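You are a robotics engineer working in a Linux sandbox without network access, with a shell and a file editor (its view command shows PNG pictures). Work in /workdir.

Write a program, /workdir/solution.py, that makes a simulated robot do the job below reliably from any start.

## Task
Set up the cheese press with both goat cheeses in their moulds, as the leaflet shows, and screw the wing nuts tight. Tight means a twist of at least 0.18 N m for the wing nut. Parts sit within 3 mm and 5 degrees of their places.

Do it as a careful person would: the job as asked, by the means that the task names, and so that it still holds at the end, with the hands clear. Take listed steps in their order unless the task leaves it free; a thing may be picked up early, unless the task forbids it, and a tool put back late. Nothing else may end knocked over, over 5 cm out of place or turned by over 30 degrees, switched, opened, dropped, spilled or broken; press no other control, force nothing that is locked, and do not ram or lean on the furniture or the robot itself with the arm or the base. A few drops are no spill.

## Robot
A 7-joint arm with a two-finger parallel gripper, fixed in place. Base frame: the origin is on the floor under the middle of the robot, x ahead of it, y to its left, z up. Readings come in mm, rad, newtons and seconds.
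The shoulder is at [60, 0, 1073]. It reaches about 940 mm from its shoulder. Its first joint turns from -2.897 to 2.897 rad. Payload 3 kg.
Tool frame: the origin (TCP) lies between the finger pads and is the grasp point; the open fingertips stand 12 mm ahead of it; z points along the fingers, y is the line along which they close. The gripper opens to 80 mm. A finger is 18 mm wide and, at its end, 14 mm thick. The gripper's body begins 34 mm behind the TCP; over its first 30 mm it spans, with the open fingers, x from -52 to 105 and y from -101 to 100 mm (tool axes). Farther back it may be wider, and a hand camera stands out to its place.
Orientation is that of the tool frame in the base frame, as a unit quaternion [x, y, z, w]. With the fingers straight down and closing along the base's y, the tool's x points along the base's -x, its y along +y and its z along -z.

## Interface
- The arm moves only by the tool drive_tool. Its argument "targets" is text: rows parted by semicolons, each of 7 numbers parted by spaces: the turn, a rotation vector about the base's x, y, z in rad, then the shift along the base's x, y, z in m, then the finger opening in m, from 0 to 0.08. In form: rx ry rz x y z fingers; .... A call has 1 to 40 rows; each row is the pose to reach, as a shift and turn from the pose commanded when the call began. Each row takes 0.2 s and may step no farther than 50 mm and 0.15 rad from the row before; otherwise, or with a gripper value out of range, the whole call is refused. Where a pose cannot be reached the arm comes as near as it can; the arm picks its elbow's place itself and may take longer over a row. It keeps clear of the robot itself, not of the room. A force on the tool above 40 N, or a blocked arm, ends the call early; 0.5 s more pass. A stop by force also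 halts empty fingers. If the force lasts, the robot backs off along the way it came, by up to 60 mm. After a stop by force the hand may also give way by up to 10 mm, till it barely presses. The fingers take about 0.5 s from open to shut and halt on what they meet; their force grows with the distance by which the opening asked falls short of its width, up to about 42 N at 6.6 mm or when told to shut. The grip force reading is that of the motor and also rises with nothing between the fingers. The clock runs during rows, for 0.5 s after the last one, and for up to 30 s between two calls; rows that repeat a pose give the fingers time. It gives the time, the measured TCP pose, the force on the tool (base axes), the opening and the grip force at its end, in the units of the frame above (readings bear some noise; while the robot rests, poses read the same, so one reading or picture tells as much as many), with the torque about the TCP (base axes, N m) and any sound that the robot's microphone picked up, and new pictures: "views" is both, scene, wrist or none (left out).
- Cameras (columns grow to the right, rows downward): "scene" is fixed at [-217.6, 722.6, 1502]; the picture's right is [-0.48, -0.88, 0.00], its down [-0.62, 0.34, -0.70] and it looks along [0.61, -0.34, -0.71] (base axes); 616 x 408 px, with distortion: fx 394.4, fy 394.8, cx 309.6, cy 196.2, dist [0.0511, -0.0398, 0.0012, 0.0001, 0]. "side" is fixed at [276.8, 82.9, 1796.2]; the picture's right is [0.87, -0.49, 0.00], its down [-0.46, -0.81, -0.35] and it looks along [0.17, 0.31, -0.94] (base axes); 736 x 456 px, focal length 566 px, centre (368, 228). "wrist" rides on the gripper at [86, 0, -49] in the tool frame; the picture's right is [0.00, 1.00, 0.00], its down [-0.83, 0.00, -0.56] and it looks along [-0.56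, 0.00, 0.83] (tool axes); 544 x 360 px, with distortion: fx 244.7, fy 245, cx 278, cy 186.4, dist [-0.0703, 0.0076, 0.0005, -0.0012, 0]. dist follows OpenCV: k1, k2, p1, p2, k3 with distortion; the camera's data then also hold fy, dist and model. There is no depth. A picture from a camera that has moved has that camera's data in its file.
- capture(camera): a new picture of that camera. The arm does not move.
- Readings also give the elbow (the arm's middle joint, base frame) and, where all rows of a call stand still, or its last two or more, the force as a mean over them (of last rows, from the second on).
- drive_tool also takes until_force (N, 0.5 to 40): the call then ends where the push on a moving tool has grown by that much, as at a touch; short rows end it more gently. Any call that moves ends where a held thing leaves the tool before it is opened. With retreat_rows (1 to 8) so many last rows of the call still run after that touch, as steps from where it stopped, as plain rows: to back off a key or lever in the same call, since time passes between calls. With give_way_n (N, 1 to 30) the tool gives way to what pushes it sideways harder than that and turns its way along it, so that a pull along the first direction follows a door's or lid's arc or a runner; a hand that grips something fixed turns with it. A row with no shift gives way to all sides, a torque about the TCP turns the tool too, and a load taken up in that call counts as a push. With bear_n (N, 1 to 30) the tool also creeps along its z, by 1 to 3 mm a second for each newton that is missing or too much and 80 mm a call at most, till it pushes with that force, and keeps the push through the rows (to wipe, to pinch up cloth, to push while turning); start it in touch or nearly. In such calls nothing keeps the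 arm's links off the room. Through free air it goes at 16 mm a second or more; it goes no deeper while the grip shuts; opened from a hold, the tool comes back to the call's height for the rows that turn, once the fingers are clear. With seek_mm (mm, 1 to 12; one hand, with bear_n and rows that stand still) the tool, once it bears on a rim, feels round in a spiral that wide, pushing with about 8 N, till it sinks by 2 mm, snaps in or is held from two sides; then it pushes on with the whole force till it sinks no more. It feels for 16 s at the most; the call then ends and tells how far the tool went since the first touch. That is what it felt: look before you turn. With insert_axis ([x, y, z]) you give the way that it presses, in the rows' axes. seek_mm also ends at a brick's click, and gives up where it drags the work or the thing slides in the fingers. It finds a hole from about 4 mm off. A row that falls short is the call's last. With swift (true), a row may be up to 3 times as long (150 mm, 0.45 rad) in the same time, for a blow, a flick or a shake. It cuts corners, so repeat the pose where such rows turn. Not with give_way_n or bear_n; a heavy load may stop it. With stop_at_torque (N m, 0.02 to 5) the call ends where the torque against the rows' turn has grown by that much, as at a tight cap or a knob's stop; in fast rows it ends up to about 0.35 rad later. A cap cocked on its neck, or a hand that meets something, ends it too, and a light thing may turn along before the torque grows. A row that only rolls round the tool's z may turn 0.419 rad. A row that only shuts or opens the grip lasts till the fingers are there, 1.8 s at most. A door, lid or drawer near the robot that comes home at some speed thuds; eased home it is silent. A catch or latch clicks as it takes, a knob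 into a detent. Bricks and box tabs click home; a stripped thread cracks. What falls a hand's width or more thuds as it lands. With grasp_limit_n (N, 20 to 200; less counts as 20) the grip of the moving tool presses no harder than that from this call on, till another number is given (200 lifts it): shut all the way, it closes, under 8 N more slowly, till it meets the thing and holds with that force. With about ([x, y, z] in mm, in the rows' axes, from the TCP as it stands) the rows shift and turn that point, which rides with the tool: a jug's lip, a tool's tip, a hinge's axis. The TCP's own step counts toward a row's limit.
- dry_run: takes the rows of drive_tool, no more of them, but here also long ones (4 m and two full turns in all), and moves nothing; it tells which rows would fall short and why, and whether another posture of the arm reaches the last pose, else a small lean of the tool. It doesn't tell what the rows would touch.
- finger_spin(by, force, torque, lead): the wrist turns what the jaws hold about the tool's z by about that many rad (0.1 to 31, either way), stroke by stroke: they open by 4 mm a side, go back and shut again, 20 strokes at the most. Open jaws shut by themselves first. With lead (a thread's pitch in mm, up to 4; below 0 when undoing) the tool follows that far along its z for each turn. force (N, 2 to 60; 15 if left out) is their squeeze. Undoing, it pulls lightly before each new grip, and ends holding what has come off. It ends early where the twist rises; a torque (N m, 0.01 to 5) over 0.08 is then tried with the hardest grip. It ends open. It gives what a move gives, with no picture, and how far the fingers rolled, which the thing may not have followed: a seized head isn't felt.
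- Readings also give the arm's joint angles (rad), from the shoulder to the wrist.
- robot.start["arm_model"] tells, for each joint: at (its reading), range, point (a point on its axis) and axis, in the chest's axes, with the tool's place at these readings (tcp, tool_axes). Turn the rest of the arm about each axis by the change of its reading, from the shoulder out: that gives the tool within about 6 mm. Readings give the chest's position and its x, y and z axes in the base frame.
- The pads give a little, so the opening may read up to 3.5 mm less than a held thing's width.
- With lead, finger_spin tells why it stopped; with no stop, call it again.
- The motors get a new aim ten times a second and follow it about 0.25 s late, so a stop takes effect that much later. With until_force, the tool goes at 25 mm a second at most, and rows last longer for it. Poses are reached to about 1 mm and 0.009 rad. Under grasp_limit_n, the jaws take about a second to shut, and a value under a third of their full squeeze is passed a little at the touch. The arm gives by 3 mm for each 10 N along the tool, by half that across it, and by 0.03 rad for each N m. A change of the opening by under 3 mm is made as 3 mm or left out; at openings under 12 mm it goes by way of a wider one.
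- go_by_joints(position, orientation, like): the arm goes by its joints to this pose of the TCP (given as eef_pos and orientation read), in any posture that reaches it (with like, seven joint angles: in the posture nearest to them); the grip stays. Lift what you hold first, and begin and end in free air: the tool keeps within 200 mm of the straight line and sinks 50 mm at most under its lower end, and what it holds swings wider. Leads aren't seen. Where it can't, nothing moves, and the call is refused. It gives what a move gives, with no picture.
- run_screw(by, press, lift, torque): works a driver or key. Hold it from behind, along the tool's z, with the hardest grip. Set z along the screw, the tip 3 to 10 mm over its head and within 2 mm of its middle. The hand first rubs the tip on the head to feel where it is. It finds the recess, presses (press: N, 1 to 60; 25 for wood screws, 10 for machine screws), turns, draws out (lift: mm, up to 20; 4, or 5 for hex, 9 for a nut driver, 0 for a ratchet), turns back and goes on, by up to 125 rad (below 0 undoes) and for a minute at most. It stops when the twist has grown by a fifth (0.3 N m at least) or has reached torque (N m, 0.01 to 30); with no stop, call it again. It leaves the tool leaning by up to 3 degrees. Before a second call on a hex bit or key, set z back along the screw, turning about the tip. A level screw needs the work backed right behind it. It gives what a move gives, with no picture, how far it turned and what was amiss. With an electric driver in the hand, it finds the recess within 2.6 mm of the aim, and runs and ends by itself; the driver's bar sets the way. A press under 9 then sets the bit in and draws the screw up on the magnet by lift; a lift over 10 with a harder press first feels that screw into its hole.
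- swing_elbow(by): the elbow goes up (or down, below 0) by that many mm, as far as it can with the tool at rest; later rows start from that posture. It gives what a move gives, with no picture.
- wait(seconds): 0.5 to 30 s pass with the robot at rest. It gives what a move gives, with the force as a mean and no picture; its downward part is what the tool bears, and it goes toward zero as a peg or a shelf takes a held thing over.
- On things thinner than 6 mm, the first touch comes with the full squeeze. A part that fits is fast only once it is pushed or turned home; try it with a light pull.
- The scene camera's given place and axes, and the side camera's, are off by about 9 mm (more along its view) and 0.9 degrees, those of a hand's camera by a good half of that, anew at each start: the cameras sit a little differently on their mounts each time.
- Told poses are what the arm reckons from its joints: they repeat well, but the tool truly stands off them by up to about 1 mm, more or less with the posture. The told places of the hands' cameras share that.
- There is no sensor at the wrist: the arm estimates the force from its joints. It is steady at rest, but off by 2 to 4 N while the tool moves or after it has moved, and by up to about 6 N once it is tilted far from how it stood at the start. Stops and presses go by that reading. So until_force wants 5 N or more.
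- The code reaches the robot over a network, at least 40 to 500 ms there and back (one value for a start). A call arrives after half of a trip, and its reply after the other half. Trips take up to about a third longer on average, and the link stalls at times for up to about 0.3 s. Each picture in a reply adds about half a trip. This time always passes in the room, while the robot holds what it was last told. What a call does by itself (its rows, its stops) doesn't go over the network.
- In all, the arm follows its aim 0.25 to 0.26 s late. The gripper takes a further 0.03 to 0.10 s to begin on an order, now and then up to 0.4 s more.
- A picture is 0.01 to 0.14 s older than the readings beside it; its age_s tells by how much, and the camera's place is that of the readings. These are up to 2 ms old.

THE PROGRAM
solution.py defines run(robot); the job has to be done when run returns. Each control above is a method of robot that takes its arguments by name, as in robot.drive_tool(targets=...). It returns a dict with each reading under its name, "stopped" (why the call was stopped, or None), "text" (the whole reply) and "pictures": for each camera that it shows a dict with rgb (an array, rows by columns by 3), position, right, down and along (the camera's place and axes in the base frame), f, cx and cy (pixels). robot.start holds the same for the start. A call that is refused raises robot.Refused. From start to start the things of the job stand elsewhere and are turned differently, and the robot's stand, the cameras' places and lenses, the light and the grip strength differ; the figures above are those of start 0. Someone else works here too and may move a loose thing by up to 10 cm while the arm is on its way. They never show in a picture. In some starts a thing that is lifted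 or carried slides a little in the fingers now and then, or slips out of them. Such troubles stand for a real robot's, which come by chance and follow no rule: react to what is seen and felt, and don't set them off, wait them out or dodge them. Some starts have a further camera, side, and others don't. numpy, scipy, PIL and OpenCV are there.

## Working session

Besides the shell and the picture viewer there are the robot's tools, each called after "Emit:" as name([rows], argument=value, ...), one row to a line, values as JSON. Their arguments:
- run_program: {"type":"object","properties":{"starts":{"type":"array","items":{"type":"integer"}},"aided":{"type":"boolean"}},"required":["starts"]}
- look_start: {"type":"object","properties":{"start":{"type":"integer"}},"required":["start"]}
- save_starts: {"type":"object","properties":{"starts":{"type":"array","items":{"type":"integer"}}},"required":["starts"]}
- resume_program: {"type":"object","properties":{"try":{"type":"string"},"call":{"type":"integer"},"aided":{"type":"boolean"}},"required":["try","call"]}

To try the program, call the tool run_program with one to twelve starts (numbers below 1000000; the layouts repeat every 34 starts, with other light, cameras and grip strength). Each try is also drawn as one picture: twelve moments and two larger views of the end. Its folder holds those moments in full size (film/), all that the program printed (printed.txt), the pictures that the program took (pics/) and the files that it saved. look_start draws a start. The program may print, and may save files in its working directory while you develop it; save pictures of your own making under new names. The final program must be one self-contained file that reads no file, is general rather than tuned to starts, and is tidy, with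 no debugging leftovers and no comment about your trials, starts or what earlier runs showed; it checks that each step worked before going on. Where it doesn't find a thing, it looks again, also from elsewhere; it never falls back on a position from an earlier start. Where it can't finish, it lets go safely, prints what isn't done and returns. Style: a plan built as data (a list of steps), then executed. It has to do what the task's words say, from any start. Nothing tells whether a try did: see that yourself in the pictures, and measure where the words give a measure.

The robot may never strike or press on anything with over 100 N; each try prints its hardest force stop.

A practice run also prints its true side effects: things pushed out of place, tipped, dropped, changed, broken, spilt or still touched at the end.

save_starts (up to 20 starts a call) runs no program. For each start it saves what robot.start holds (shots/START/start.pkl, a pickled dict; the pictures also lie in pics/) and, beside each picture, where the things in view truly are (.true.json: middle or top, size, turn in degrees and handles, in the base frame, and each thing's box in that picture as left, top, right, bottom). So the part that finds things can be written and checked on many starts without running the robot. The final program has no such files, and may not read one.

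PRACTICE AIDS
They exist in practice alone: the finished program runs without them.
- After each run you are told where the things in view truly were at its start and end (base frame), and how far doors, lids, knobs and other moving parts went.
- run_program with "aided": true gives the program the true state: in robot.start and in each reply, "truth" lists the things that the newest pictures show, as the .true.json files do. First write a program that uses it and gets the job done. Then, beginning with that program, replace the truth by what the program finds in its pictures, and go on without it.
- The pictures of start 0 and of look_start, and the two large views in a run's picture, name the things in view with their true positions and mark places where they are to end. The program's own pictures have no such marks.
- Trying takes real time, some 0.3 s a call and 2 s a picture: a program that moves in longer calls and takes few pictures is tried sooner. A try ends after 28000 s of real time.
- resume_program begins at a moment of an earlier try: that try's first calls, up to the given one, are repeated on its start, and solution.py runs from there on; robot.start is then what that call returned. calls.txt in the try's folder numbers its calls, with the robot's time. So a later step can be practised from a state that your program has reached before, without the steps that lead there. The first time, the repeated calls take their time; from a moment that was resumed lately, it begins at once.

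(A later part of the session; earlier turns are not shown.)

```bash
cd /workdir && cat src/e_arm.py; cat src/k_job.py src/z_run.py
```

```text
# ---------------------------------------------------------------- the arm

DOWN = np.diag([-1.0, 1.0, -1.0])
OPEN, RELEASE, REACH = 80.0, 9.0, 940.0


class Setback(Exception):
    """A step did not go as it should; the text says what was seen or felt."""


class Kinematics:
    """Works out joint angles for many tool poses at once."""

    def __init__(self, start):
        model = start["arm_model"]
        chest = Pose(np.transpose(start["chest axes"]), start["chest position"])
        self.at, (self.low, self.high) = np.array(model["at"]), np.transpose(model["range"]).astype(float)
        self.low[3] = 0.5   # short of a stretched elbow
        self.points, self.axes = chest(model["point"]), unit(np.array(model["axis"])) @ chest.R.T
        self.tool = Pose(Rotation.from_quat(start["orientation"]).as_matrix(), start["eef_pos"])
        self.shoulder = self.points[0]

    def chain(self, q):
        R, p = np.tile(np.eye(3), (len(q), 1, 1)), np.zeros((len(q), 3))
        axes, points = [], []
        for axis, point, change in zip(self.axes, self.points, (q - self.at).T):
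            axes.append(R @ axis)
            points.append(R @ point + p)
            R = R @ Rotation.from_rotvec(change[:, None] * axis).as_matrix()
            p = points[-1] - R @ point
        return R @ self.tool.R, R @ self.tool.p + p, np.stack(axes, 1), np.stack(points, 1)

    def azimuth(self, p):
        return heading((p - self.shoulder).T)

    def upright_at(self, p, yaw=0.0):
        """Fingers straight down at p, with the camera toward the robot when yaw is 0."""
        return Pose(turn(Z, self.azimuth(np.asarray(p)) + yaw) @ DOWN, p)

    def toward(self, q, goal_R, goal_p, free, damping):
        """How far the tool is off the goals, and the least change of the free joints that brings it nearer."""
        R, p, axes, points = self.chain(q)
        miss = np.c_[(goal_p - p) / 400, Rotation.from_matrix(goal_R @ R.transpose(0, 2, 1)).as_rotvec()]
        rates = np.concatenate([np.cross(axes, p[:, None] - points) / 400, axes], 2) * np.reshape(free, (-1, 1))
        step = rates @ np.linalg.solve(rates.transpose(0, 2, 1) @ rates + damping * np.eye(6), miss[..., None])
        return np.linalg.norm(miss, axis=1), step[..., 0]

    def slack(self, q):
        return np.minimum(q - self.low, self.high - q).min(-1)

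    def solve(self, poses):
        """Joint angles with the elbow up, and how far they stay from their stops (below 0: out of reach)."""
        goal_R, goal_p = np.array([pose.R for pose in poses]), np.array([pose.p for pose in poses])
        q = np.tile([0.0, 0.5, 0.0, 1.8, 0.0, 0.85, 0.0], (len(poses), 1))
        q[:, 0] = np.radians(self.azimuth(goal_p))
        spin, middle = goal_R.transpose(0, 2, 1) @ self.chain(q)[0], (self.low[6] + self.high[6]) / 2
        q[:, 6] -= np.arctan2(spin[:, 1, 0] - spin[:, 0, 1], spin[:, 0, 0] + spin[:, 1, 1])
        for i in range(1, 24):
            error, step = self.toward(q, goal_R, goal_p, np.arange(7) != 2, 0.05 * 0.7 ** i)
            q[:, :6] = (q + step.clip(-0.4, 0.4)).clip(self.low, self.high)[:, :6]
            q[:, 6] = (q[:, 6] + step[:, 6] - middle + np.pi) % (2 * np.pi) + middle - np.pi
        return q, np.where(error < 0.002, self.slack(q), -error - 0.1)

    def follow(self, joints, poses):
        """The joint angles that the arm goes through along the poses, or None if it meets a stop or has to jump."""
        track, least = [joints[None]], min(self.slack(joints) - 0.01, 0.02)
        for pose in poses:
            q = track[-1]
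            for _ in range(2):
                error, step = self.toward(q, pose.R, pose.p, 1, 1e-4)
                q = q + step
            if error[0] > 0.02 or self.slack(q[0]) < least or np.abs(q - track[-1]).max() > 0.6:
                return None
            track.append(q)
        return np.vstack(track[1:])


class Hand:
    """Drives the tool and keeps its latest readings."""

    def __init__(self, robot):
        self.robot, self.arm, self.mount = robot, Kinematics(robot.start), Mount()
        self.opening, self.bias = OPEN, Pose()
        self.read(robot.start)

    def read(self, reply):
        self.reply, self.view = reply, None
        told = Pose(Rotation.from_quat(reply["orientation"]).as_matrix(), reply["eef_pos"])
        self.pose = Pose(self.bias.R @ told.R, told.p + self.bias.p)
        self.width, self.twist = reply["grip_width"], -float(self.pose.R[:, 2] @ reply["moment"])
        self.joints = np.array(reply["joint angles"])
        if "wrist" in (reply.get("pictures") or {}):
            self.see(reply["pictures"]["wrist"])

    def see(self, picture):
        """The camera's told place is finer than the tool's, so it also corrects the latter."""
        self.view = View(picture, self.mount, self.width)
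        seen = self.view.tool()
        self.bias = self.bias.nudged(0.5 * self.pose.step_to(seen))
        self.pose = seen
        return self.view

    def look(self):
        return self.view or self.see(self.robot.capture(camera="wrist")["pictures"]["wrist"])

    def drive(self, poses, openings=None, origin=None, **options):
        """Run through the poses, one a row, and tell why the robot stopped early, if it did.

        origin is the pose last asked for, where a load keeps the tool off it."""
        openings = [self.opening] * len(poses) if openings is None else openings
        for first in range(0, len(poses), 40):
            start = origin if origin and not first else self.pose
            rows = [np.r_[start.step_to(pose) * (1, 1, 1, 1e-3, 1e-3, 1e-3), opening / 1000]
                    for pose, opening in zip(poses[first:first + 40], openings[first:])]
            targets = ";".join(" ".join(f"{value:.6f}" for value in row) for row in rows)
            extra = {name: value for name, value in options.items() if name != "views" or first + 40 >= len(poses)}
            self.read(self.robot.drive_tool(targets=targets, **extra))
            self.opening = openings[first + len(rows) - 1]
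            if self.reply["stopped"]:
                return self.reply["stopped"]
            if np.linalg.norm(self.pose.step_to(poses[first + len(rows) - 1]) * (80, 80, 80, 1, 1, 1)) > 9:
                return "it fell short"
        return None

    def line(self, goal, pace=30.0, settle=1, **options):
        return self.drive(between(self.pose, goal, pace) + [goal] * settle, **options)

    def raise_elbow(self):
        """The elbow wanders sideways as the tool moves about, while all poses are planned with it up."""
        for _ in range(3):
            if min(abs(self.joints[1:3])) > 0.33:
                self.read(self.robot.swing_elbow(by=200))

    def grip(self, opening, rows=2, **options):
        return self.drive([self.pose] * rows, [float(np.clip(opening, 0, OPEN))] * rows, **options)


def between(a, b, pace=30.0, twist=None, ease=False):
    """Poses along the straight way from a to b; twist is the roll about the tool's z, in degrees."""
    swing = shortest_turn(a.R[:, 2], b.R[:, 2])
    rest = (swing @ a.R).T @ b.R
    roll = heading(rest[:, 0])
    if twist is not None:
        roll += 360 * round((twist - roll) / 360)
    swing = Rotation.from_matrix(swing).as_rotvec()
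    count = max(np.linalg.norm(b.p - a.p) / pace, np.hypot(np.linalg.norm(swing), np.radians(roll)) / 0.13, 1)
    speeds = np.ones(int(np.ceil(count)))
    if ease and count > 2:
        speeds = np.r_[0.4, speeds, 0.4]
    return [Pose(Rotation.from_rotvec(swing * t).as_matrix() @ a.R @ turn(Z, roll * t), a.p + (b.p - a.p) * t)
            for t in np.cumsum(speeds) / speeds.sum()]


def divided(poses, pace):
    """The way from the first of the poses through the others, in steps no longer than pace."""
    return [step for a, b in zip(poses, poses[1:]) for step in between(a, b, pace)]


# ---------------------------------------------------------------- the job

LEVELS = {"pan": 15.0, "mould": 18.5, "cheese": 23.0, "follower": 57.0, "bar": 97.0, "nut": ROD_TOP - 5}
SPANS = {"pan": 0.0, "mould": SEAT_X, "cheese": SEAT_X, "follower": SEAT_X, "bar": 0.0, "nut": ROD_X}
FILLINGS = ("cheese", "follower")
OFF_CENTRE = {"mould": 1.1, "cheese": 1.6}    # what passes; the follower's play comes on top of the mould's offset


class Job:
    """The steps of setting up the press. Each one checks its result and raises a Setback if it is amiss."""

    def __init__(self, robot):
        self.hand = Hand(robot)
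        self.bench = Bench(self.hand)
        self.mover, self.screwer = Mover(self.bench), Screwer(self.bench)
        self.parts, self.tries = {}, Counter()

    def survey(self):
        self.bench.survey()

    def seat(self, kind, side):
        """The place of a part in the press; what goes into a mould follows that mould most of the way."""
        base = self.bench.base.pose
        seat = Pose(base.R, base((side * SPANS[kind], 0, LEVELS[kind])))
        if kind in FILLINGS:
            seat.p[:2] += 0.7 * (self.parts["mould", side].pose(Z * MOULD_H) - seat.p)[:2]
        return seat

    def goal(self, kind, side):
        spins = (0, 180) if kind in ("pan", "bar") else range(0, 360, 15)
        guide = self.parts["mould", side] if kind in FILLINGS else self.bench.base
        leeway = {"cheese": dict(drop=45.0, press=0.0, force=6.0), "follower": dict(drop=10.0),
                  "nut": dict(slack=2.0, press=0.0)}
        return Goal(lambda: [self.seat(kind, side) @ Pose(turn(Z, spin)) for spin in spins], [guide],
                    **leeway.get(kind, {}))

    def seated(self, thing, side):
        """Whether a part, as last seen, is in its place: a nut anywhere on its rod, a cheese anywhere in its mould.

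        The rod and the mould hold these two straighter than the pictures can tell."""
        seat = self.seat(thing.kind, side)
        off = seat.inv()(thing.centre()) - thing.shape.centre
        aside, tilt = np.hypot(*off[:2]), thing.pose.tilt()
        if thing.kind == "nut":
            return aside < 8 and off[2] < 2.5 and tilt < 25
        if thing.kind == "cheese":
            return aside < 9 and abs(off[2]) < 7
        askew = angle(thing.pose.R[:, 0], seat.R[:, 0]) if thing.kind in ("pan", "bar") else 0
        return aside < 3.5 and abs(off[2]) < 3 and tilt < 7 and min(askew, 180 - askew) < 4

    def spare(self, kind, side):
        """The loose part of that kind to take next: one that has dropped into this place, else the least tried."""
        bench, seat = self.bench, self.seat(kind, side)
        if all(t in self.parts.values() for t in bench.of_kind(kind)):
            bench.complete([kind])
        loose = [t for t in bench.of_kind(kind) if t not in self.parts.values()]
        if not loose:
            raise Setback(f"no {kind} is to be seen")
        for thing in (t for t in loose if not t.quality):
            if np.hypot(*(thing.pose.p - seat.p)[:2]) < 40:
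                thing.pose = seat
                bench.inspect(thing)
            if not thing.sure():
                bench.locate(thing)
        return min(loose, key=lambda t: (np.hypot(*(t.centre() - seat.p)[:2]) > 30, self.tries[t],
                                         np.linalg.norm(t.pose.p - self.hand.arm.shoulder)))

    def stages(self, thing):
        """Goals on the way for a part that can't go straight to its place: turned toward upright, or only moved."""
        tilt = thing.pose.tilt()
        if tilt < (40 if thing.kind == "nut" else 135):
            yield self.mover.rest(thing, [np.eye(3)])
        if thing.kind != "nut" and tilt > 135:
            yield self.mover.rest(thing, [turn(X, 90) @ turn(Z, a) for a in range(0, 360, 30)])
        if thing.kind == "nut" and tilt > 40:
            rolls = (-NUT_ROLL, NUT_ROLL, 180 - NUT_ROLL, 180 + NUT_ROLL)
            yield self.mover.rest(thing, [turn(X, 90) @ turn(Z, roll) for roll in rolls])
        if thing.kind == "nut" and tilt > 150:
            yield self.mover.rest(thing, [turn(X, NUT_SLUMP), turn(X, NUT_SLUMP) @ turn(Z, 180)])
        yield self.mover.rest(thing, [thing.pose.R])

    def place(self, kind, side):
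        """Bring a part into its place, unless it is there; after a setback, its twin is tried first."""
        if not self.bench.base.sure():
            self.bench.locate(self.bench.base)
        if kind in FILLINGS and not (("mould", side) in self.parts and self.parts["mould", side].sure()):
            self.place("mould", side)
        thing = self.parts.pop((kind, side), None) or self.spare(kind, side)
        self.tries[thing] += 1
        for _ in range(6):
            self.bench.locate(thing)
            if self.seated(thing, side):
                break
            final = self.goal(kind, side)
            goal, grip = self.mover.choose(thing, chain([final], self.stages(thing)))
            if goal is None:
                self.mover.shove(thing)
                continue
            self.mover.take(thing, grip)
            self.mover.put(goal)
            if goal is final and (self.bench.refit(thing, 3.0, ()) or 0) > 0.5 and self.seated(thing, side):
                break
        else:
            raise Setback(f"the {kind} does not stay in its place")
        self.parts[kind, side] = thing

    def offset(self, kind, side):
        """The shift that would bring a mould or its cheese to the middle of their place, from the latest pictures."""
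        bench, thing = self.bench, self.parts[kind, side]
        thing.pose = self.seat(kind, side)
        fit([thing], bench.views, bench.others(thing), (4, 3, 2, 1.4, 1, 1), level=True)
        return (bench.base.pose(X * side * SEAT_X) - thing.pose.p) * (1, 1, 0)

    def centre(self, side):
        """The cheese's fall leaves it and its mould anywhere within their play; slide them to the middle."""
        for leeway in (0, 0, 0.3, 0.3, 0.6, 1.0):
            self.place("cheese", side)
            shifts = {kind: self.offset(kind, side) for kind in OFF_CENTRE}
            amiss = [kind for kind, shift in shifts.items() if np.linalg.norm(shift) > OFF_CENTRE[kind] + leeway]
            if not amiss:
                return
            self.mover.slide(self.parts[amiss[0], side], shifts[amiss[0]])
        raise Setback(f"the {amiss[0]} does not slide to the middle of its place")

    def gap(self, side):
        """See to it that the nut is on its rod, and tell how far it is above the top of a level bar."""
        self.place("nut", side)
        return self.bench.base.pose.inv()(self.parts["nut", side].pose.p)[2] - LEVELS["bar"] - BAR_H

    def run_down(self, side):
        """Screw a nut down till it meets the bar, but no farther: alone it would only tip the bar."""
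        gap = self.gap(side)
        while gap > 1.5:
            nut = self.parts["nut", side]
            self.screwer.seize(nut)
            stiff = self.screwer.turn(360 * gap / THREAD_PITCH, 18, 0.7)
            self.screwer.release(nut)
            before, gap = gap, self.gap(side)
            if gap > max(1.5, before - 0.7):
                raise Setback("the nut is stiff on its rod" if stiff else "the nut does not go down its rod")

    def tighten(self, side):
        self.run_down(side)
        nut = self.parts["nut", side]
        self.screwer.seize(nut)
        twist = self.screwer.tighten()
        self.screwer.release(nut)
        print(f"The nut took a twist of {twist:.2f} N m.")

    def check(self):
        """Look at the finished press from three sides. The followers' height vouches for the hidden cheeses."""
        bench = self.bench
        views = bench.views = []
        for _ in range(3):
            bench.look_at(bench.base.pose(Z * 80), 220, None, [view.tool() for view in views])
        bench.refit(bench.base, 3.0, ())
        for (kind, side), thing in self.parts.items():
            if kind != "cheese":
                fit([thing], views, bench.others(thing), (3, 2, 1.4, 1, 1), hold=10)
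                shows = support(thing, views, bench.others(thing))[0] > 0.35 and self.seated(thing, side)
                if not (shows or (bench.inspect(thing) and self.seated(thing, side))):
                    raise Setback(f"the {kind} is not in its place")

    def withdraw(self):
        hand = self.hand
        hand.line(hand.pose.shifted(Z * np.clip(self.bench.table_z + 220 - hand.pose.p[2], 1, 100)), 20)


# ---------------------------------------------------------------- the plan

HANDS = {-1: "left", 1: "right"}
PLAN = [
    ("find the press and its parts", Job.survey),
    ("set the pan on the base", Job.place, "pan", 0),
    *[(f"stand the {HANDS[side]} mould in the pan", Job.place, "mould", side) for side in SIDES],
    *[(f"put a cheese into the {HANDS[side]} mould", Job.place, "cheese", side) for side in SIDES],
    *[(f"centre the {HANDS[side]} mould and its cheese", Job.centre, side) for side in SIDES],
    *[(f"put a follower on the {HANDS[side]} cheese", Job.place, "follower", side) for side in SIDES],
    ("lay the bar over the rods", Job.place, "bar", 0),
    *[(f"set a wing nut on the {HANDS[side]} rod", Job.place, "nut", side) for side in SIDES],
    *[(f"run the {HANDS[side]} nut down to the bar", Job.run_down, side) for side in SIDES],
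    *[(f"tighten the {HANDS[side]} nut", Job.tighten, side) for side in reversed(SIDES)],
    ("check the finished press", Job.check),
]
ATTEMPTS = 8


def guarded(robot, what, action, *arguments):
    """Carry out an action, and tell whether it went without a setback."""
    try:
        action(*arguments)
        return True
    except (Setback, robot.Refused) as setback:
        print(f"Trying to {what}: {setback}.")
        return False


def run(robot):
    job = Job(robot)
    for number, (what, action, *arguments) in enumerate(PLAN):
        for _ in range(ATTEMPTS):
            if guarded(robot, what, action, job, *arguments):
                break
            guarded(robot, "free the hand", job.mover.recover)
        else:
            print("Not done:", "; ".join(step[0] for step in PLAN[number:]))
            break
    else:
        print("The press is set up and both nuts are tight.")
    guarded(robot, "lift the hand clear", job.withdraw)
```

```bash
cd /workdir && for s in 158 162; do echo == $s; grep -n -i "force\b\|40 N\|above 40" runs/045_start$s/log.txt | grep -i "40\|blocked" | head; done; ls runs/045_start162; cat dev/lg.sh; cat dev/trace.py
```

```text
== 158
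137: 672 #83 drive 6 {'until_force': 6} t282 [547.1 -40.0 812.7] F[-0.1 0.1 0.0] M0.08 w0.0 g15.8 q3 0.15 q7 -1.55 
138: 677 #84 drive 25 {'until_force': 5} t286 [546.2 -40.6 809.1] F[-1.2 -0.4 0.7] M0.11 w0.0 g15.8 q3 0.15 q7 -1.56 stopped in row 15: the force on the tool changed by as much as was asked; the commanded pose now lies on the row's line, as far along as the tool got
140: 687 #86 drive 5 {'until_force': 8} t289 [546.2 -37.4 809.1] F[-0.9 -1.5 2.9] M0.02 w0.0 g15.7 q3 0.15 q7 -1.55 
180: 814 #113 drive 6 {'until_force': 8} t374 [656.8 -346.2 782.2] F[-0.1 -0.3 -0.7] M0.06 w35.8 g0.0 q3 0.26 q7 -2.40 
319:1144 #201 drive 5 {'until_force': 8} t608 [613.5 -269.2 763.0] F[-2.5 -0.4 1.1] M0.00 w64.7 g0.2 q3 0.05 q7 -0.40 
320:1148 #202 drive 21 {'until_force': 6} t612 [613.3 -268.7 760.0] F[-2.4 -0.8 2.1] M-0.09 w64.7 g0.1 q3 0.05 q7 -0.40 stopped in row 15: the force on the tool changed by as much as was asked; the commanded pose now lies on the row's line, as far along as the tool got
374:1335 #240 drive 5 {'until_force': 8} t766 [691.1 -182.2 765.2] F[-0.3 0.2 1.3] M-0.03 w48.7 g0.0 q3 -0.21 q7 -1.11 
408:1453 #270 drive 5 {'until_force': 8} t861 [670.0 80.8 758.9] F[-2.6 -1.4 -0.5] M-0.13 w38.9 g0.1 q3 0.24 q7 -2.28 
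444:1557 #296 drive 2  t946 [594.4 245.4 761.9] F[-1.7 0.2 0.2] M-0.01 w65.0 g0.1 q3 0.07 q7 -1.12 stopped in row 1: the force on the tool passed its limit at 40 N (the readings are from after the stop); the commanded pose is now the measured one
595:1916 #408 drive 5 {'until_force': 8} t1225 [542.3 -95.3 866.1] F[-2.6 0.0 0.6] M0.11 w56.0 g0.0 q3 0.11 q7 -2.12 
== 162
182: 829 #117 drive 5 {'until_force': 8} t402 [791.2 359.6 784.6] F[-0.2 1.1 2.0] M0.07 w35.9 g0.0 q3 0.20 q7 -3.18 
250:1046 #162 drive 7 {'until_force': 8.0} t540 [399.2 509.5 879.2] F[-3.1 2.0 1.8] M-0.24 w16.9 g31.3 q3 0.17 q7 -0.62 stopped in row 7: the held thing left the tool; the commanded pose is now the measured one
282:1129 #182 drive 2 {'grasp_limit_n': 200} t601 [689.4 231.9 760.8] F[-2.6 0.1 -0.3] M-0.12 w64.9 g0.1 q3 0.01 q7 -0.01 stopped in row 1: the force on the tool passed its limit at 40 N (the readings are from after the stop); the commanded pose is now the measured one
304:1173 #197 drive 6 {'until_force': 8.0} t640 [564.0 378.8 880.4] F[1.2 0.8 0.2] M0.13 w4.0 g30.5 q3 0.19 q7 0.71 stopped in row 6: the held thing left the tool; the commanded pose is now the measured one
324:1209 #207 drive 5 {'until_force': 8} t675 [402.1 507.9 873.6] F[-0.3 1.9 0.7] M0.04 w56.0 g0.0 q3 0.15 q7 -1.86 
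462:1617 #320 drive 5 {'until_force': 8} t957 [401.5 508.1 865.7] F[-1.7 2.7 1.1] M0.07 w56.0 g0.1 q3 0.33 q7 -2.06 
calls.txt
film
film.png
log.txt
pics
printed.txt
solution.py
state_110.pkl
state_124.pkl
state_137.pkl
state_164.pkl
state_17.pkl
state_182.pkl
state_184.pkl
state_201.pkl
state_249.pkl
state_28.pkl
state_290.pkl
state_312.pkl
state_327.pkl
state_330.pkl
state_41.pkl
state_54.pkl
state_65.pkl
state_80.pkl
state_82.pkl
state_92.pkl
tape.pkl
#!/bin/bash
sed 's/stopped in row/SR/; s/the force on the tool changed by as much as was asked.*/force/; s/; the commanded.*//' runs/$1/log.txt | grep -v "views': 'wrist'} t.*w[78][09]\.\|swing" | cut -c1-230


# ---- dev only: record every call, log, checkpoints
import pickle as _pk, time as _tm, sys as _sys, os as _os
_LOG=open('log.txt','w'); _T0=_tm.time()
def log(*a):
    print('%4.0f'%(_tm.time()-_T0),*a,file=_LOG,flush=True)
def f1(v): return '['+' '.join('%.1f'%x for x in np.ravel(v))+']'
def fp(a,b):
    s=a.step_to(b); return 'd'+f1(s[3:])+' r'+f1(np.degrees(s[:3]))
class Rec:
    def __init__(s,robot,n=0):
        s.robot,s.start,s.Refused,s.n,s.truth=robot,robot.start,robot.Refused,n,[]; s.tape=open('tape.pkl' if type(robot).__name__!='Mock' else _os.devnull,'wb'); _pk.dump(('start',{},robot.start),s.tape)
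    def __getattr__(s,name):
        def call(**k):
            s.n+=1
            r=getattr(s.robot,name)(**k); _pk.dump((name,k,r),s.tape)
            if r.get('truth'): s.truth=r['truth']
            o={a:b for a,b in k.items() if a!='targets'}
            rows=k['targets'].count(';')+1 if 'targets' in k else ''
            if 'eef_pos' in r: log(f'#{s.n}',name[:5],rows,o or '','t%.0f'%r['time_s'],f1(r['eef_pos']),'F'+f1(r['wrist_force']),'M%.2f'%r['moment'][2],'w%.1f g%.1f'%(r['grip_width'],r['gripper_force']),'q3 %.2f q7 %.2f'%(r['joint angles'][2],r['joint angles'][6]),r['stopped'] or '',*[f'{a}={r[a]}' for a in r if 'sound' in a])
            return r
        return call
_NAMES={'cheese press base':'base','whey pan':'pan','cheese mould':'mould','fresh goat cheese':'cheese','wooden follower':'follower','pressure bar':'bar','wing nut':'nut'}
def versus(rec,t):
    c=[x for x in rec.truth if _NAMES.get(x['name'])==t.kind]
    if not c: return ''
    x=min(c,key=lambda x:np.linalg.norm(x['centre']-t.centre()))
    return 'err'+f1(t.centre()-x['centre'])+' tilt %.1f/%d'%(t.pose.tilt(),x['tilt'])
def save_state(rec,job,name,**extra):
    bench=job.bench; h=bench.hand
    _pk.dump(dict(n=rec.n,start={k:v for k,v in rec.start.items() if k!='pictures'},things=[(t.kind,t.pose.R,t.pose.p,t.quality,False) for t in bench.things],parts={k:bench.things.index(t) for k,t in job.parts.items() if t in bench.things},mount=(h.mount.error.R,h.mount.error.p),bias=(h.bias.R,h.bias.p),opening=h.opening,green=bench.palette.green,tints=bench.palette.tints,table_z=bench.table_z,**extra),open(f'state_{name}.pkl','wb'))

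def load_state(robot,path):
    S=_pk.load(open(path,'rb')); rec=Rec(robot,S['n']); rec.start=S['start']; job=Job(rec); hand=job.hand; hand.mount.error=Pose(*S['mount']); hand.bias=Pose(*S['bias']); hand.opening=S['opening']; hand.read(robot.start)
    bench=job.bench; bench.palette.green,bench.palette.tints,bench.table_z=S['green'],S['tints'],S['table_z']
    for k,R,p,q,fx in S['things']:
        t=Thing(k,Pose(R,p)); t.quality=q; bench.things.append(t)
    bench.base=bench.of_kind('base')[0]
    job.parts={k:bench.things[i] for k,i in S.get('parts',{}).items()}
    if 'parts' not in S:
        for t,x in zip(bench.things,S['things']):
            if x[4]: job.parts[t.kind,0 if t.kind in('pan','bar') else int(np.sign(bench.base.pose.inv()(t.pose.p)[0]))]=t
    return rec,job,S
def _wrap(cls,name,before=None,after=None):
    f=getattr(cls,name)
    def g(self,*a,**k):
        x=before(self,*a,**k) if before else None
        r=f(self,*a,**k)
        if after: after(self,x,r,*a,**k)
        return r
    setattr(cls,name,g)
def _att(t): return 'tilt %.0f roll %.0f'%(t.pose.tilt(),np.degrees(np.arcsin(t.pose.R[2,0])))
_wrap(Bench,'inspect',lambda s,t:t.pose,lambda s,p0,r,t:log('INSPECT',t.kind,r,'q%.2f'%t.quality,f1(t.centre()),fp(p0,t.pose),_att(t),versus(s.hand.robot,t)))
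_wrap(Bench,'refit',lambda s,t,*a:t.pose,lambda s,p0,r,t,*a:log('REFIT',t.kind,r and 'q%.2f'%r,fp(p0,t.pose),versus(s.hand.robot,t)))
_wrap(Bench,'refind',None,lambda s,x,r,t:log('REFOUND',t.kind,'q%.2f'%t.quality,f1(t.centre()),_att(t)))
_wrap(Bench,'survey',None,lambda s,x,r:log('SURVEY','mount',fp(Pose(),s.hand.mount.error),'base',f1(s.base.pose.p),' '.join('%s:%.2f'%(t.kind[:4],t.quality) for t in s.things)))
_wrap(Mover,'choose',None,lambda s,x,r,t,goals:log('NOCHOICE',t.kind) if r[0] is None else log('CHOOSE',t.kind,'final' if r[0].guides else 'rest','w%.0f o%.0f c%.1f %s lean %.0f'%(r[1].width,r[1].opening,r[1].cost,'makeshift'*bool(r[1].makeshift),angle((t.pose@r[1].pose).R[:,2],-Z))))
_wrap(Mover,'examine',lambda s:s.in_hand,lambda s,h0,r:log('EXAM','q%.2f'%s.held.quality,fp(h0,s.in_hand)))
_wrap(Mover,'let_go',lambda s,seat:log('LETGO gap %.1f'%((s.hand.pose@s.in_hand).p[2]-seat.p[2]),'lean %.0f'%angle(s.hand.pose.R[:,2],-Z)))
_wrap(Job,'gap',None,lambda s,x,r,side:log('GAP',side,'%.2f'%r))
_wrap(Setback,'__init__',lambda s,*a:log('SETBACK',*a))
_wrap(Job,'seated',None,lambda s,x,r,t,side:log('SEATED',t.kind,side,r,'q%.2f'%t.quality,f1(s.seat(t.kind,side).inv()(t.centre())-t.shape.centre),'tilt %.1f'%t.pose.tilt()) if np.linalg.norm(s.seat(t.kind,side).p-t.pose.p)<25 else None)
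_wrap(Screwer,'tighten',lambda s:s.hand.robot.n,lambda s,n,r:log('TIGHT %.2f'%r,'calls',s.hand.robot.n-n))

_wrap(Bench,'go',None,lambda s,x,r,goal,*a,**k:log('SHORT',fp(s.hand.pose,goal)) if np.linalg.norm(s.hand.pose.p-goal.p)>2.5 or np.linalg.norm(s.hand.pose.step_to(goal)[:3])>0.025 else None)
```

```bash
cd /workdir && sed -n 434,450p runs/045_start158/log.txt | cut -c1-260; echo; sed -n 272,290p runs/045_start162/log.txt | cut -c1-260; echo; grep -n "passed its limit" runs/04*/log.txt runs/03*/log.txt | cut -c1-200
```

```text
1532 #289 drive 2  t919 [596.3 245.9 763.1] F[-4.4 0.9 5.4] M0.13 w56.0 g0.0 q3 -0.19 q7 -0.62 
1534 #290 drive 5 {'views': 'wrist'} t921 [595.7 245.0 804.2] F[-3.8 -1.3 -1.3] M0.17 w56.0 g0.0 q3 -0.19 q7 -0.63 
1536 #291 drive 11 {'views': 'wrist'} t924 [620.6 256.7 822.5] F[-2.6 -1.7 -0.8] M-0.13 w79.9 g0.0 q3 -0.10 q7 -0.40 
1541 #292 drive 20 {'views': 'wrist'} t929 [576.0 230.2 823.6] F[-0.9 -2.1 1.3] M0.01 w79.9 g0.1 q3 -0.15 q7 0.85 
1542 INSPECT nut True q0.79 [593.5 250.3 757.2] d[-3.1 8.4 -6.3] r[-1.4 157.3 50.2] tilt 90 roll 18 
1544 CHOOSE nut final w45 o65 c4.7  lean 0
1552 #293 drive 26 {'views': 'wrist'} t939 [593.3 245.6 791.9] F[-1.2 -1.0 0.5] M-0.05 w65.0 g0.1 q3 0.07 q7 -1.11 
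1552 REFIT nut q0.85 d[0.1 -0.0 -0.1] r[0.6 0.1 0.1] 
1554 #294 drive 5 {'until_force': 8} t941 [593.7 245.9 763.4] F[-1.0 -0.2 1.4] M-0.09 w65.0 g0.0 q3 0.06 q7 -1.10 
1557 #295 drive 23 {'until_force': 6} t945 [594.3 245.7 760.4] F[-1.9 -0.5 -0.5] M-0.06 w65.0 g0.1 q3 0.07 q7 -1.12 stopped in row 17: the force on the tool changed by as much as was asked; the commanded pose now lies on the row's line, as far along as the too
1557 #296 drive 2  t946 [594.4 245.4 761.9] F[-1.7 0.2 0.2] M-0.01 w65.0 g0.1 q3 0.07 q7 -1.12 stopped in row 1: the force on the tool passed its limit at 40 N (the readings are from after the stop); the commanded pose is now the measured one
1558 #297 drive 2 {'grasp_limit_n': 200} t947 [594.3 245.8 760.5] F[-3.0 -0.1 -0.2] M-0.03 w43.5 g20.2 q3 0.07 q7 -1.12 
1560 #298 drive 5  t949 [594.1 245.7 780.3] F[-0.2 -0.4 -1.0] M-0.06 w43.5 g19.5 q3 0.08 q7 -1.12 
1566 #299 drive 23 {'views': 'wrist'} t954 [557.5 111.6 887.6] F[-2.0 -4.4 0.7] M0.06 w43.5 g19.6 q3 -0.21 q7 -0.57 
1566 EXAM q0.79 d[0.6 -0.6 -0.4] r[0.4 0.4 0.4]
1566 REFIT base None d[0.0 0.0 0.0] r[0.0 0.0 0.0] 
1567 #300 drive 1  t955 [557.0 111.4 887.9] F[-1.6 -3.7 0.9] M0.03 w43.5 g20.0 q3 -0.21 q7 -0.57 

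1100 #175 drive 5 {'views': 'wrist'} t578 [703.3 234.8 814.6] F[-1.4 0.8 0.5] M-0.07 w23.7 g0.0 q3 0.05 q7 -1.09 
1103 #176 drive 8 {'views': 'wrist'} t581 [697.0 239.5 828.9] F[-1.3 2.3 0.1] M-0.07 w80.0 g0.0 q3 0.26 q7 -1.24 
1108 #177 drive 17 {'views': 'wrist'} t586 [702.4 235.4 828.4] F[-1.1 2.4 -0.4] M-0.03 w80.0 g0.1 q3 -0.06 q7 0.30 
1110 INSPECT nut True q0.84 [697.7 234.4 757.5] d[-0.6 -0.6 0.3] r[0.1 -1.1 -0.1] tilt 91 roll -17 
1112 CHOOSE nut final w45 o65 c4.4  lean 0
1118 #178 drive 7 {'views': 'wrist'} t592 [690.0 231.5 792.7] F[-0.8 0.7 -0.9] M0.12 w65.0 g0.0 q3 0.01 q7 0.00 
1118 REFIT nut q0.87 d[-0.0 0.1 -0.1] r[0.0 0.2 0.3] 
1121 #179 drive 5 {'until_force': 8} t595 [690.2 232.7 762.9] F[-3.2 1.7 0.7] M0.04 w65.0 g0.1 q3 0.01 q7 -0.01 
1126 #180 drive 22 {'until_force': 6} t599 [690.1 233.1 760.6] F[-1.0 1.0 -0.5] M0.09 w65.0 g0.0 q3 0.01 q7 -0.00 stopped in row 19: the force on the tool changed by as much as was asked; the commanded pose now lies on the row's line, as far along as the tool 
1127 #181 drive 2  t600 [689.4 232.0 760.5] F[-3.1 0.9 -0.4] M0.06 w65.0 g0.2 q3 0.01 q7 -0.01 
1129 #182 drive 2 {'grasp_limit_n': 200} t601 [689.4 231.9 760.8] F[-2.6 0.1 -0.3] M-0.12 w64.9 g0.1 q3 0.01 q7 -0.01 stopped in row 1: the force on the tool passed its limit at 40 N (the readings are from after the stop); the commanded pose is now the measure
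1129 SETBACK the fingers closed to 65 mm on the nut, not to 45 mm
1129 STEP free the hand call 182
1130 #183 drive 2  t603 [689.5 231.8 760.7] F[-2.5 0.2 -0.2] M-0.10 w73.8 g0.0 q3 0.01 q7 -0.01 
1131 #184 drive 6  t605 [689.1 231.7 820.6] F[0.1 1.7 -0.2] M-0.06 w73.8 g0.0 q3 0.01 q7 -0.01 
1131 STEP set a wing nut on the right rod call 184
1134 #185 drive 3 {'views': 'wrist'} t606 [701.3 236.9 827.7] F[-1.5 0.7 -0.7] M0.00 w80.0 g0.0 q3 0.01 q7 0.01 
1137 #186 drive 13 {'views': 'wrist'} t610 [721.3 247.2 823.6] F[-1.1 1.0 0.1] M0.12 w80.0 g0.0 q3 0.19 q7 -0.97 
1139 INSPECT nut True q0.89 [697.2 234.4 758.1] d[-0.5 -0.1 0.7] r[0.2 -0.1 -0.1] tilt 91 roll -18 

runs/042_start140/log.txt:373:1248 #236 drive 2 {'grasp_limit_n': 200} t760 [589.4 -404.4 762.8] F[0.0 1.3 -1.1] M-0.13 w65.0 g0.1 q3 -0.09 q7 -1.18 stopped in row 1: the force on the tool passed its 
runs/045_start158/log.txt:444:1557 #296 drive 2  t946 [594.4 245.4 761.9] F[-1.7 0.2 0.2] M-0.01 w65.0 g0.1 q3 0.07 q7 -1.12 stopped in row 1: the force on the tool passed its limit at 40 N (the readi
runs/045_start162/log.txt:282:1129 #182 drive 2 {'grasp_limit_n': 200} t601 [689.4 231.9 760.8] F[-2.6 0.1 -0.3] M-0.12 w64.9 g0.1 q3 0.01 q7 -0.01 stopped in row 1: the force on the tool passed its l
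runs/031_start4/log.txt:253: 748 #163 drive 15 {'until_force': 6} t503 [602.7 -419.6 760.0] F[-0.2 1.1 1.6] M0.20 w65.0 g0.0 q3 0.07 q7 -2.00 stopped in row 10: the force on the tool passed its limit 
runs/034_start88/log.txt:168: 675 #101 drive 22 {'views': 'wrist'} t327 [599.2 3.7 877.0] F[0.6 -0.2 2.4] M-0.17 w29.6 g39.3 q3 -0.37 q7 1.43 stopped in row 22: the force on the tool passed its limit 
runs/034_start88/log.txt:169: 675 SETBACK the hand was stopped on its way (stopped in row 22: the force on the tool passed its limit at 51 N (the readings are from after the stop); the commanded pose 
```

```bash
cd /workdir && cat src/h_grips.py; cat src/f_room.py
```

```text
# ---------------------------------------------------------------- ways to hold the parts

# the width of a round part where it is held, and the height of the fingertips over its foot
ROUND_HOLDS = {"mould": (56, MOULD_H - 18), "cheese": (46, CHEESE_H - 14), "follower": (22, FOLLOWER_H - 15)}


class Grip:
    """The tool's pose in a part's frame, the width that it holds there, and how little it is liked.

    A makeshift grip only serves to bring the part to where it can be taken better."""

    def __init__(self, pose, width, cost=0.0, gap=7.0, makeshift=False):
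        self.pose, self.width, self.cost, self.opening, self.makeshift = pose, width, cost, width + 2 * gap, makeshift


def pinch(x, y, tips, yaw, pitch):
    """Fingers from above, leaning by pitch about the line on which they close, with their lowest corner at tips."""
    R, lean = turn(Z, yaw) @ DOWN @ turn(Y, pitch), np.radians(pitch)
    return Pose(R, (x, y, tips + 7 * np.cos(lean) + 9 * abs(np.sin(lean))) - 5 * R[:, 2])


def grips_for(thing, relief):
    if thing.kind == "nut":
        return [grip for yaw in range(0, 360, 15) for grip in nut_grips(thing, relief, yaw)]
    if thing.kind == "pan":
        return [Grip(pinch(x, side * 38, 6, yaw, pitch), 2, (pitch / 15) ** 2 + abs(x) / 3, gap) for x in (0, -4, 4)
                for side in SIDES for yaw in (0, 180) for pitch in range(-40, 41, 10) for gap in (6, 3.5)]
    if thing.kind == "bar":
        return [] if on_edge(thing) else list(bar_grips())
    width, tips = ROUND_HOLDS[thing.kind]
    if 40 < thing.pose.tilt() < 135:
        yaws = heading(thing.pose.R[2]) + np.array([0, 180])
        return [Grip(pinch(0, 0, tips - 3, yaw, pitch), width) for yaw in yaws for pitch in range(-180, 180, 5)]
    standing = Pose() if thing.pose.tilt() < 90 else thing.pose.inv() @ thing.reversed()
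    return [Grip(standing @ pinch(0, 0, tips, yaw, pitch), width, (pitch / 18) ** 2 + 7 / gap, gap)
            for yaw in range(0, 360, 15) for pitch in range(-60, 61, 10) for gap in (7, 3.5)]


def on_edge(thing):
    return thing.kind == "bar" and thing.pose.tilt() > 60


def bar_grips():
    """Pinches across the bar, also shallow ones, and askew ones that take it by two opposite edges."""
    rolls = [0] + [side * roll for side in SIDES for roll in np.r_[5:30:5, 30:51:2.5]]
    for roll, depth, x, side, pitch in product(rolls, (11, 9, 7, 5.5, 4), range(-105, 106, 15), SIDES,
                                               (0, -10, 10, -20, 20, -35, 35)):
        cos, sin = np.cos(np.radians(roll)), abs(np.sin(np.radians(roll)))
        bitten = depth - abs(pitch) / 14
        if bitten > 3.9:
            tool = pinch(x * side, 0, BAR_H / 2 * cos - 15 * sin - depth, 90 + 90 * side, pitch)
            tool = Pose(turn(X, roll), Z * BAR_H / 2) @ tool
            cost = (pitch / 15) ** 2 + (roll / 10) ** 2 + abs(x - 15) / 20 + 200 / bitten ** 2
            for gap in (7, 4.5):
                yield Grip(tool, 30 * cos + BAR_H * sin, cost + 7 / gap, gap, abs(roll) > 10 or abs(x) > 70)


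def bite(tools, points):
    """How closing jaws meet the points, for each tool pose: the middle and the width of what they hold, how far
    within its pad the weaker contact lies, and a cost for contacts that are askew, pointed or off the pads' middle."""
    x, y, z = np.moveaxis(placed(points, [tool.inv() for tool in tools]), -1, 0)
    depth = np.minimum(9 - np.abs(x), 12 - z)
    fronts = np.array([np.where(depth > -1, side * y, -99) for side in SIDES])
    reach = fronts.max(-1)
    touched = (fronts > reach[..., None] - 0.8) & (depth > 0)
    low, high = (sign * np.where(touched, sign * np.array([x, z])[:, None], 99).min(-1) for sign in (1, -1))
    width = reach.sum(0)
    askew = np.degrees(np.arctan2(np.linalg.norm((low.max(1) - high.min(1)).clip(0), axis=0), width))
    cost = (askew / 12) ** 2 + 4 / (2 + (high - low)[0].max(0).clip(0)) + np.abs(high + low)[0].max(0) / 16
    return (reach[1] - reach[0]) / 2, width, np.where(touched, depth, 0).max(-1).min(0) * (askew < 24), cost


def nut_grips(nut, relief, yaw):
    """Level pinches of a nut as it lies, at that yaw to its wings and as low as the ground lets the fingers go.

    Only those across both wing tips, or across the boss of an upright nut, can set it on a rod."""
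    points, bearing = nut.pose(nut.shape.points), heading(nut.pose.R[:, 0]) + yaw
    ways = list(product(range(-16, 17, 4), (0, 7, 12, 17), (0, -5, 5, -15, 15, -25, 25, -35, 35, -45, 45)))
    tools = [pinch(*(nut.centre() + turn(Z, bearing) @ X * along)[:2], points[:, 2].min() + lift, bearing, pitch)
             for along, lift, pitch in ways]
    middles, widths, holds, _ = bite(tools, points)
    keep = np.flatnonzero(holds > 2)
    tools = [tools[i] @ Pose(p=Y * middles[i]) for i in keep]
    for gap in (10.0, 6.0, 3.0) if tools else ():
        swept = np.concatenate([finger_points(tools, widths[keep] + 2 * g) for g in (0, gap / 2, gap)], 1)
        raised = [tool.shifted(Z * rise) for tool, rise in zip(tools, (relief.shortfall(swept) + 1.2).clip(0))]
        for i, tool, _, width, hold, cost in zip(keep, raised, *bite(raised, points)):
            pitch = ways[i][2]
            if hold > min(2 + 0.07 * abs(pitch), 3.2) and width > widths[i] - 2:
                proper = width > 40 if yaw % 180 == 90 else yaw % 180 == 0 and width > 17 and nut.pose.tilt() < 25
                yield Grip(nut.pose.inv() @ tool, width, cost + 8 / hold + (pitch / 45) ** 2 + 3 / gap, gap, not proper)


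# ---------------------------------------------------------------- keeping clear

def shell(front, back, spacing):
    """Points on the skin of a block between two rectangles, each given as (x0, x1, y0, y1, z)."""
    front, back = np.array(front, float), np.array(back, float)
    depths = np.linspace(0, 1, int(abs(back[4] - front[4]) / spacing) + 2)
    points = []
    for t in depths:
        x0, x1, y0, y1, z = front + (back - front) * t
        points += [(x, y, z) for x in np.linspace(x0, x1, int((x1 - x0) / spacing) + 2)
                   for y in np.linspace(y0, y1, int((y1 - y0) / spacing) + 2)
                   if t in (0, 1) or x in (x0, x1) or y in (y0, y1)]
    return np.array(points)


FINGER_SKIN = np.vstack([shell((-9, 9, 0, 14, 12), (-9, 9, 0, 15, -6), 5),
                         shell((-10, 10, 4, 16, -8), (-10.5, 10.5, 2, 26, -34), 8)])
BODY_SKIN = np.vstack([shell((-20, 20, -101, 101, -34), (-31, 31, -102, 102, -100), 11),
                       shell((-52, -20, -17, 17, -40), (-52, -20, -17, 17, -85), 11),
                       shell((-34, 34, -102, 102, -105), (-45, 45, -95, 95, -150), 25),
                       shell((-45, 45, -45, 45, -105), (-55, 55, -55, 55, -260), 30),
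                       NOMINAL_MOUNT(shell((-14, 14, -14, 14, 1), (-14, 14, -14, 14, -27), 10)),
                       np.linspace((86, 0, -58), (30, 0, -88), 8)])
BALL = unit(np.array([(x, y, z) for x in (-1, 0, 1) for y in (-1, 0, 1) for z in (-1, 0) if x or y or z], float))


def placed(points, poses):
    return points @ np.array([pose.R.T for pose in poses]) + np.array([pose.p for pose in poses])[:, None]


def column(body, pose, xy, grow):
    """The heights at which upright lines through xy enter and leave a convex body."""
    normals = body.planes[:, :3] @ pose.R.T
    rest = xy @ normals[:, :2].T + (body.planes[:, 3] - normals @ pose.p - grow)
    level = -rest / np.where(np.abs(normals[:, 2]) < 1e-6, 1e-6, normals[:, 2])
    roof = normals[:, 2] > -1e-6
    return level[..., ~roof].max(-1), level[..., roof].min(-1)


def finger_points(poses, opening):
    """Points on both fingers at each pose, for one opening or one for each."""
    skin = FINGER_SKIN + Y * np.reshape(opening, (-1, 1, 1)) / 2
    return placed(np.concatenate([skin, skin * (1, -1, 1)], 1), poses)


class Relief:
    """The height of everything on the table. What is clear of it may also rise or sink there straight.

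    unknown is how high things may stand that are not among those given."""
    CELL = 1.5
    MARGINS = np.array([0, 1.5, 3, 4.5, 6, 9, 12, 18])

    def __init__(self, things, table_z, unknown=0.0):
        self.table_z = table_z
        corners = np.vstack([[(600, 0, 0)]] + [t.pose(t.shape.corners) for t in things])[:, :2]
        self.origin = corners.min(0) - 30
        top = np.full(((corners.max(0) + 30 - self.origin) / self.CELL).astype(int), table_z + unknown, np.float32)
        for thing in things:
            for body, *hollows in thing.shape.solids:
                cells = ((thing.pose(body.corners)[:, :2] - self.origin) / self.CELL).astype(int)
                window = tuple(slice(a, b + 2) for a, b in zip(cells.min(0), cells.max(0)))
                xy = np.moveaxis(np.mgrid[window], 0, -1) * self.CELL + self.origin
                low, high = column(body, thing.pose, xy, 0.3)
                for hollow in hollows:
                    floor, roof = column(hollow, thing.pose, xy, 0.3)
                    high = np.where((roof >= high - 0.01) & (hollow.distance(
                        thing.pose.inv()(np.dstack([xy, high - 3]))) < -0.5), floor, high)
                top[window] = np.maximum(top[window], np.where(high > low, high - 0.3, 0))
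        discs = [cv2.getStructuringElement(cv2.MORPH_ELLIPSE, (2 * round(margin / self.CELL) + 1,) * 2)
                 for margin in self.MARGINS]
        self.tops = np.stack([cv2.dilate(top, disc) for disc in discs], -1)

    def heights(self, points):
        cells = np.rint((points[..., :2] - self.origin) / self.CELL).astype(int)
        cells = cells.clip(0, np.array(self.tops.shape[:2]) - 1)
        return self.tops[cells[..., 0], cells[..., 1]]

    def room(self, points, above=np.inf):
        """For each set of points, the widest margin that it keeps (-1 if none); upward, no more than above."""
        gaps = (points[..., 2:] - self.heights(points)).min(-2)
        return np.r_[-1, self.MARGINS][(gaps >= np.minimum(self.MARGINS, above).clip(0.7)).sum(-1)]

    def finger_room(self, poses, opening, above=1.0):
        return self.room(finger_points(poses, opening), above)

    def shortfall(self, points, margin=1):
        """For each set of points, how far it must rise to just touch the heights widened by MARGINS[margin]."""
        return (self.heights(points)[..., margin] - points[..., 2]).max(-1)

    def arm_room(self, arm, poses, joints):
        """The margin that the hand's body and the forearm keep at each pose."""
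        points = arm.chain(joints)[3]
        links = [points[:, 4:5] + (points[:, 3:4] - points[:, 4:5]) * t + BALL * 85 for t in (0, 0.3, 0.6)]
        return self.room(np.concatenate([placed(BODY_SKIN, poses)] + links, 1))

    def postures(self, arm, poses):
        """Joint angles for the poses, their distance from the stops, and the margin that the arm keeps."""
        joints, slack = arm.solve(poses)
        return joints, slack, self.arm_room(arm, poses, joints)


def route(hand, goal, relief, load=None, pace=38.0):
    """Poses that take the tool up, across and down to the goal, clear of everything; load: points it carries.

    Where it has to, the way across bows sideways, or the tool banks to keep the wrist from going straight."""
    here, arm = hand.pose, hand.arm
    change = np.degrees(arm.solve([goal])[0][0] - hand.joints)
    twist = change[6] - change[0] - change[2]
    inward = unit((arm.shoulder - (here.p + goal.p) / 2) * (1, 1, 0))
    lowest = max(here.p[2], goal.p[2])
    far = np.linalg.norm((goal.p - here.p)[:2]) > 100
    detours = [(0, 0, 0), (80, 0, 0), (160, 0, 0), (-100, 0, 0), (0, 0.6, 0), (0, -0.6, 0), (0, 0, 170), (0, 0, -170)]
    ways = product((0, 15, 30, 50, 75, 100, 130, 170, 230, 300), detours)
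    for rise, (bow, bank, roll) in sorted(ways, key=lambda way: way[0] + np.abs(way[1]) @ (0.5, 80, 0.2)):
        top, over = (pose.shifted(Z * (lowest + rise - pose.p[2])) for pose in (here, goal))
        across = between(top, over, pace, twist + roll, ease=True)
        swell = np.sin(np.linspace(0, np.pi, len(across) + 1)[1:])
        bowed = [pose.nudged(np.r_[inward * bank, inward * bow] * share) for pose, share in zip(across, swell)]
        across = divided([top] + bowed, 48)
        fine = divided([top] + across, 13)
        points = finger_points(fine, hand.opening)
        if load is not None:
            points = np.concatenate([points, placed(load, fine)], 1)
        if relief.room(points).min() < 12 or (far and points[..., 2].min() < relief.table_z + LOOSE_HEIGHT):
            continue
        up, down = (between(a, b, pace, ease=True) if abs(a.p[2] - b.p[2]) > 1 else []
                    for a, b in ((here, top), (over, goal)))
        joints = arm.follow(hand.joints, up + fine + down)
        if joints is not None and relief.arm_room(arm, fine, joints[len(up):][:len(fine)]).min() >= 12:
            return up + across + down
    return None


def leaning(arm, target, yaw, lean):
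    """The tool's axes over the target, with the fingers tipped away from the robot by lean."""
    return turn(Z, arm.azimuth(target)) @ turn(Y, -lean) @ turn(Z, yaw) @ DOWN


def viewpoint(arm, target, distance, yaw, lean):
    """The tool pose that aims the camera at the target."""
    R = leaning(arm, target, yaw, lean)
    return Pose(R, target - R @ NOMINAL_MOUNT(Z * distance))
```

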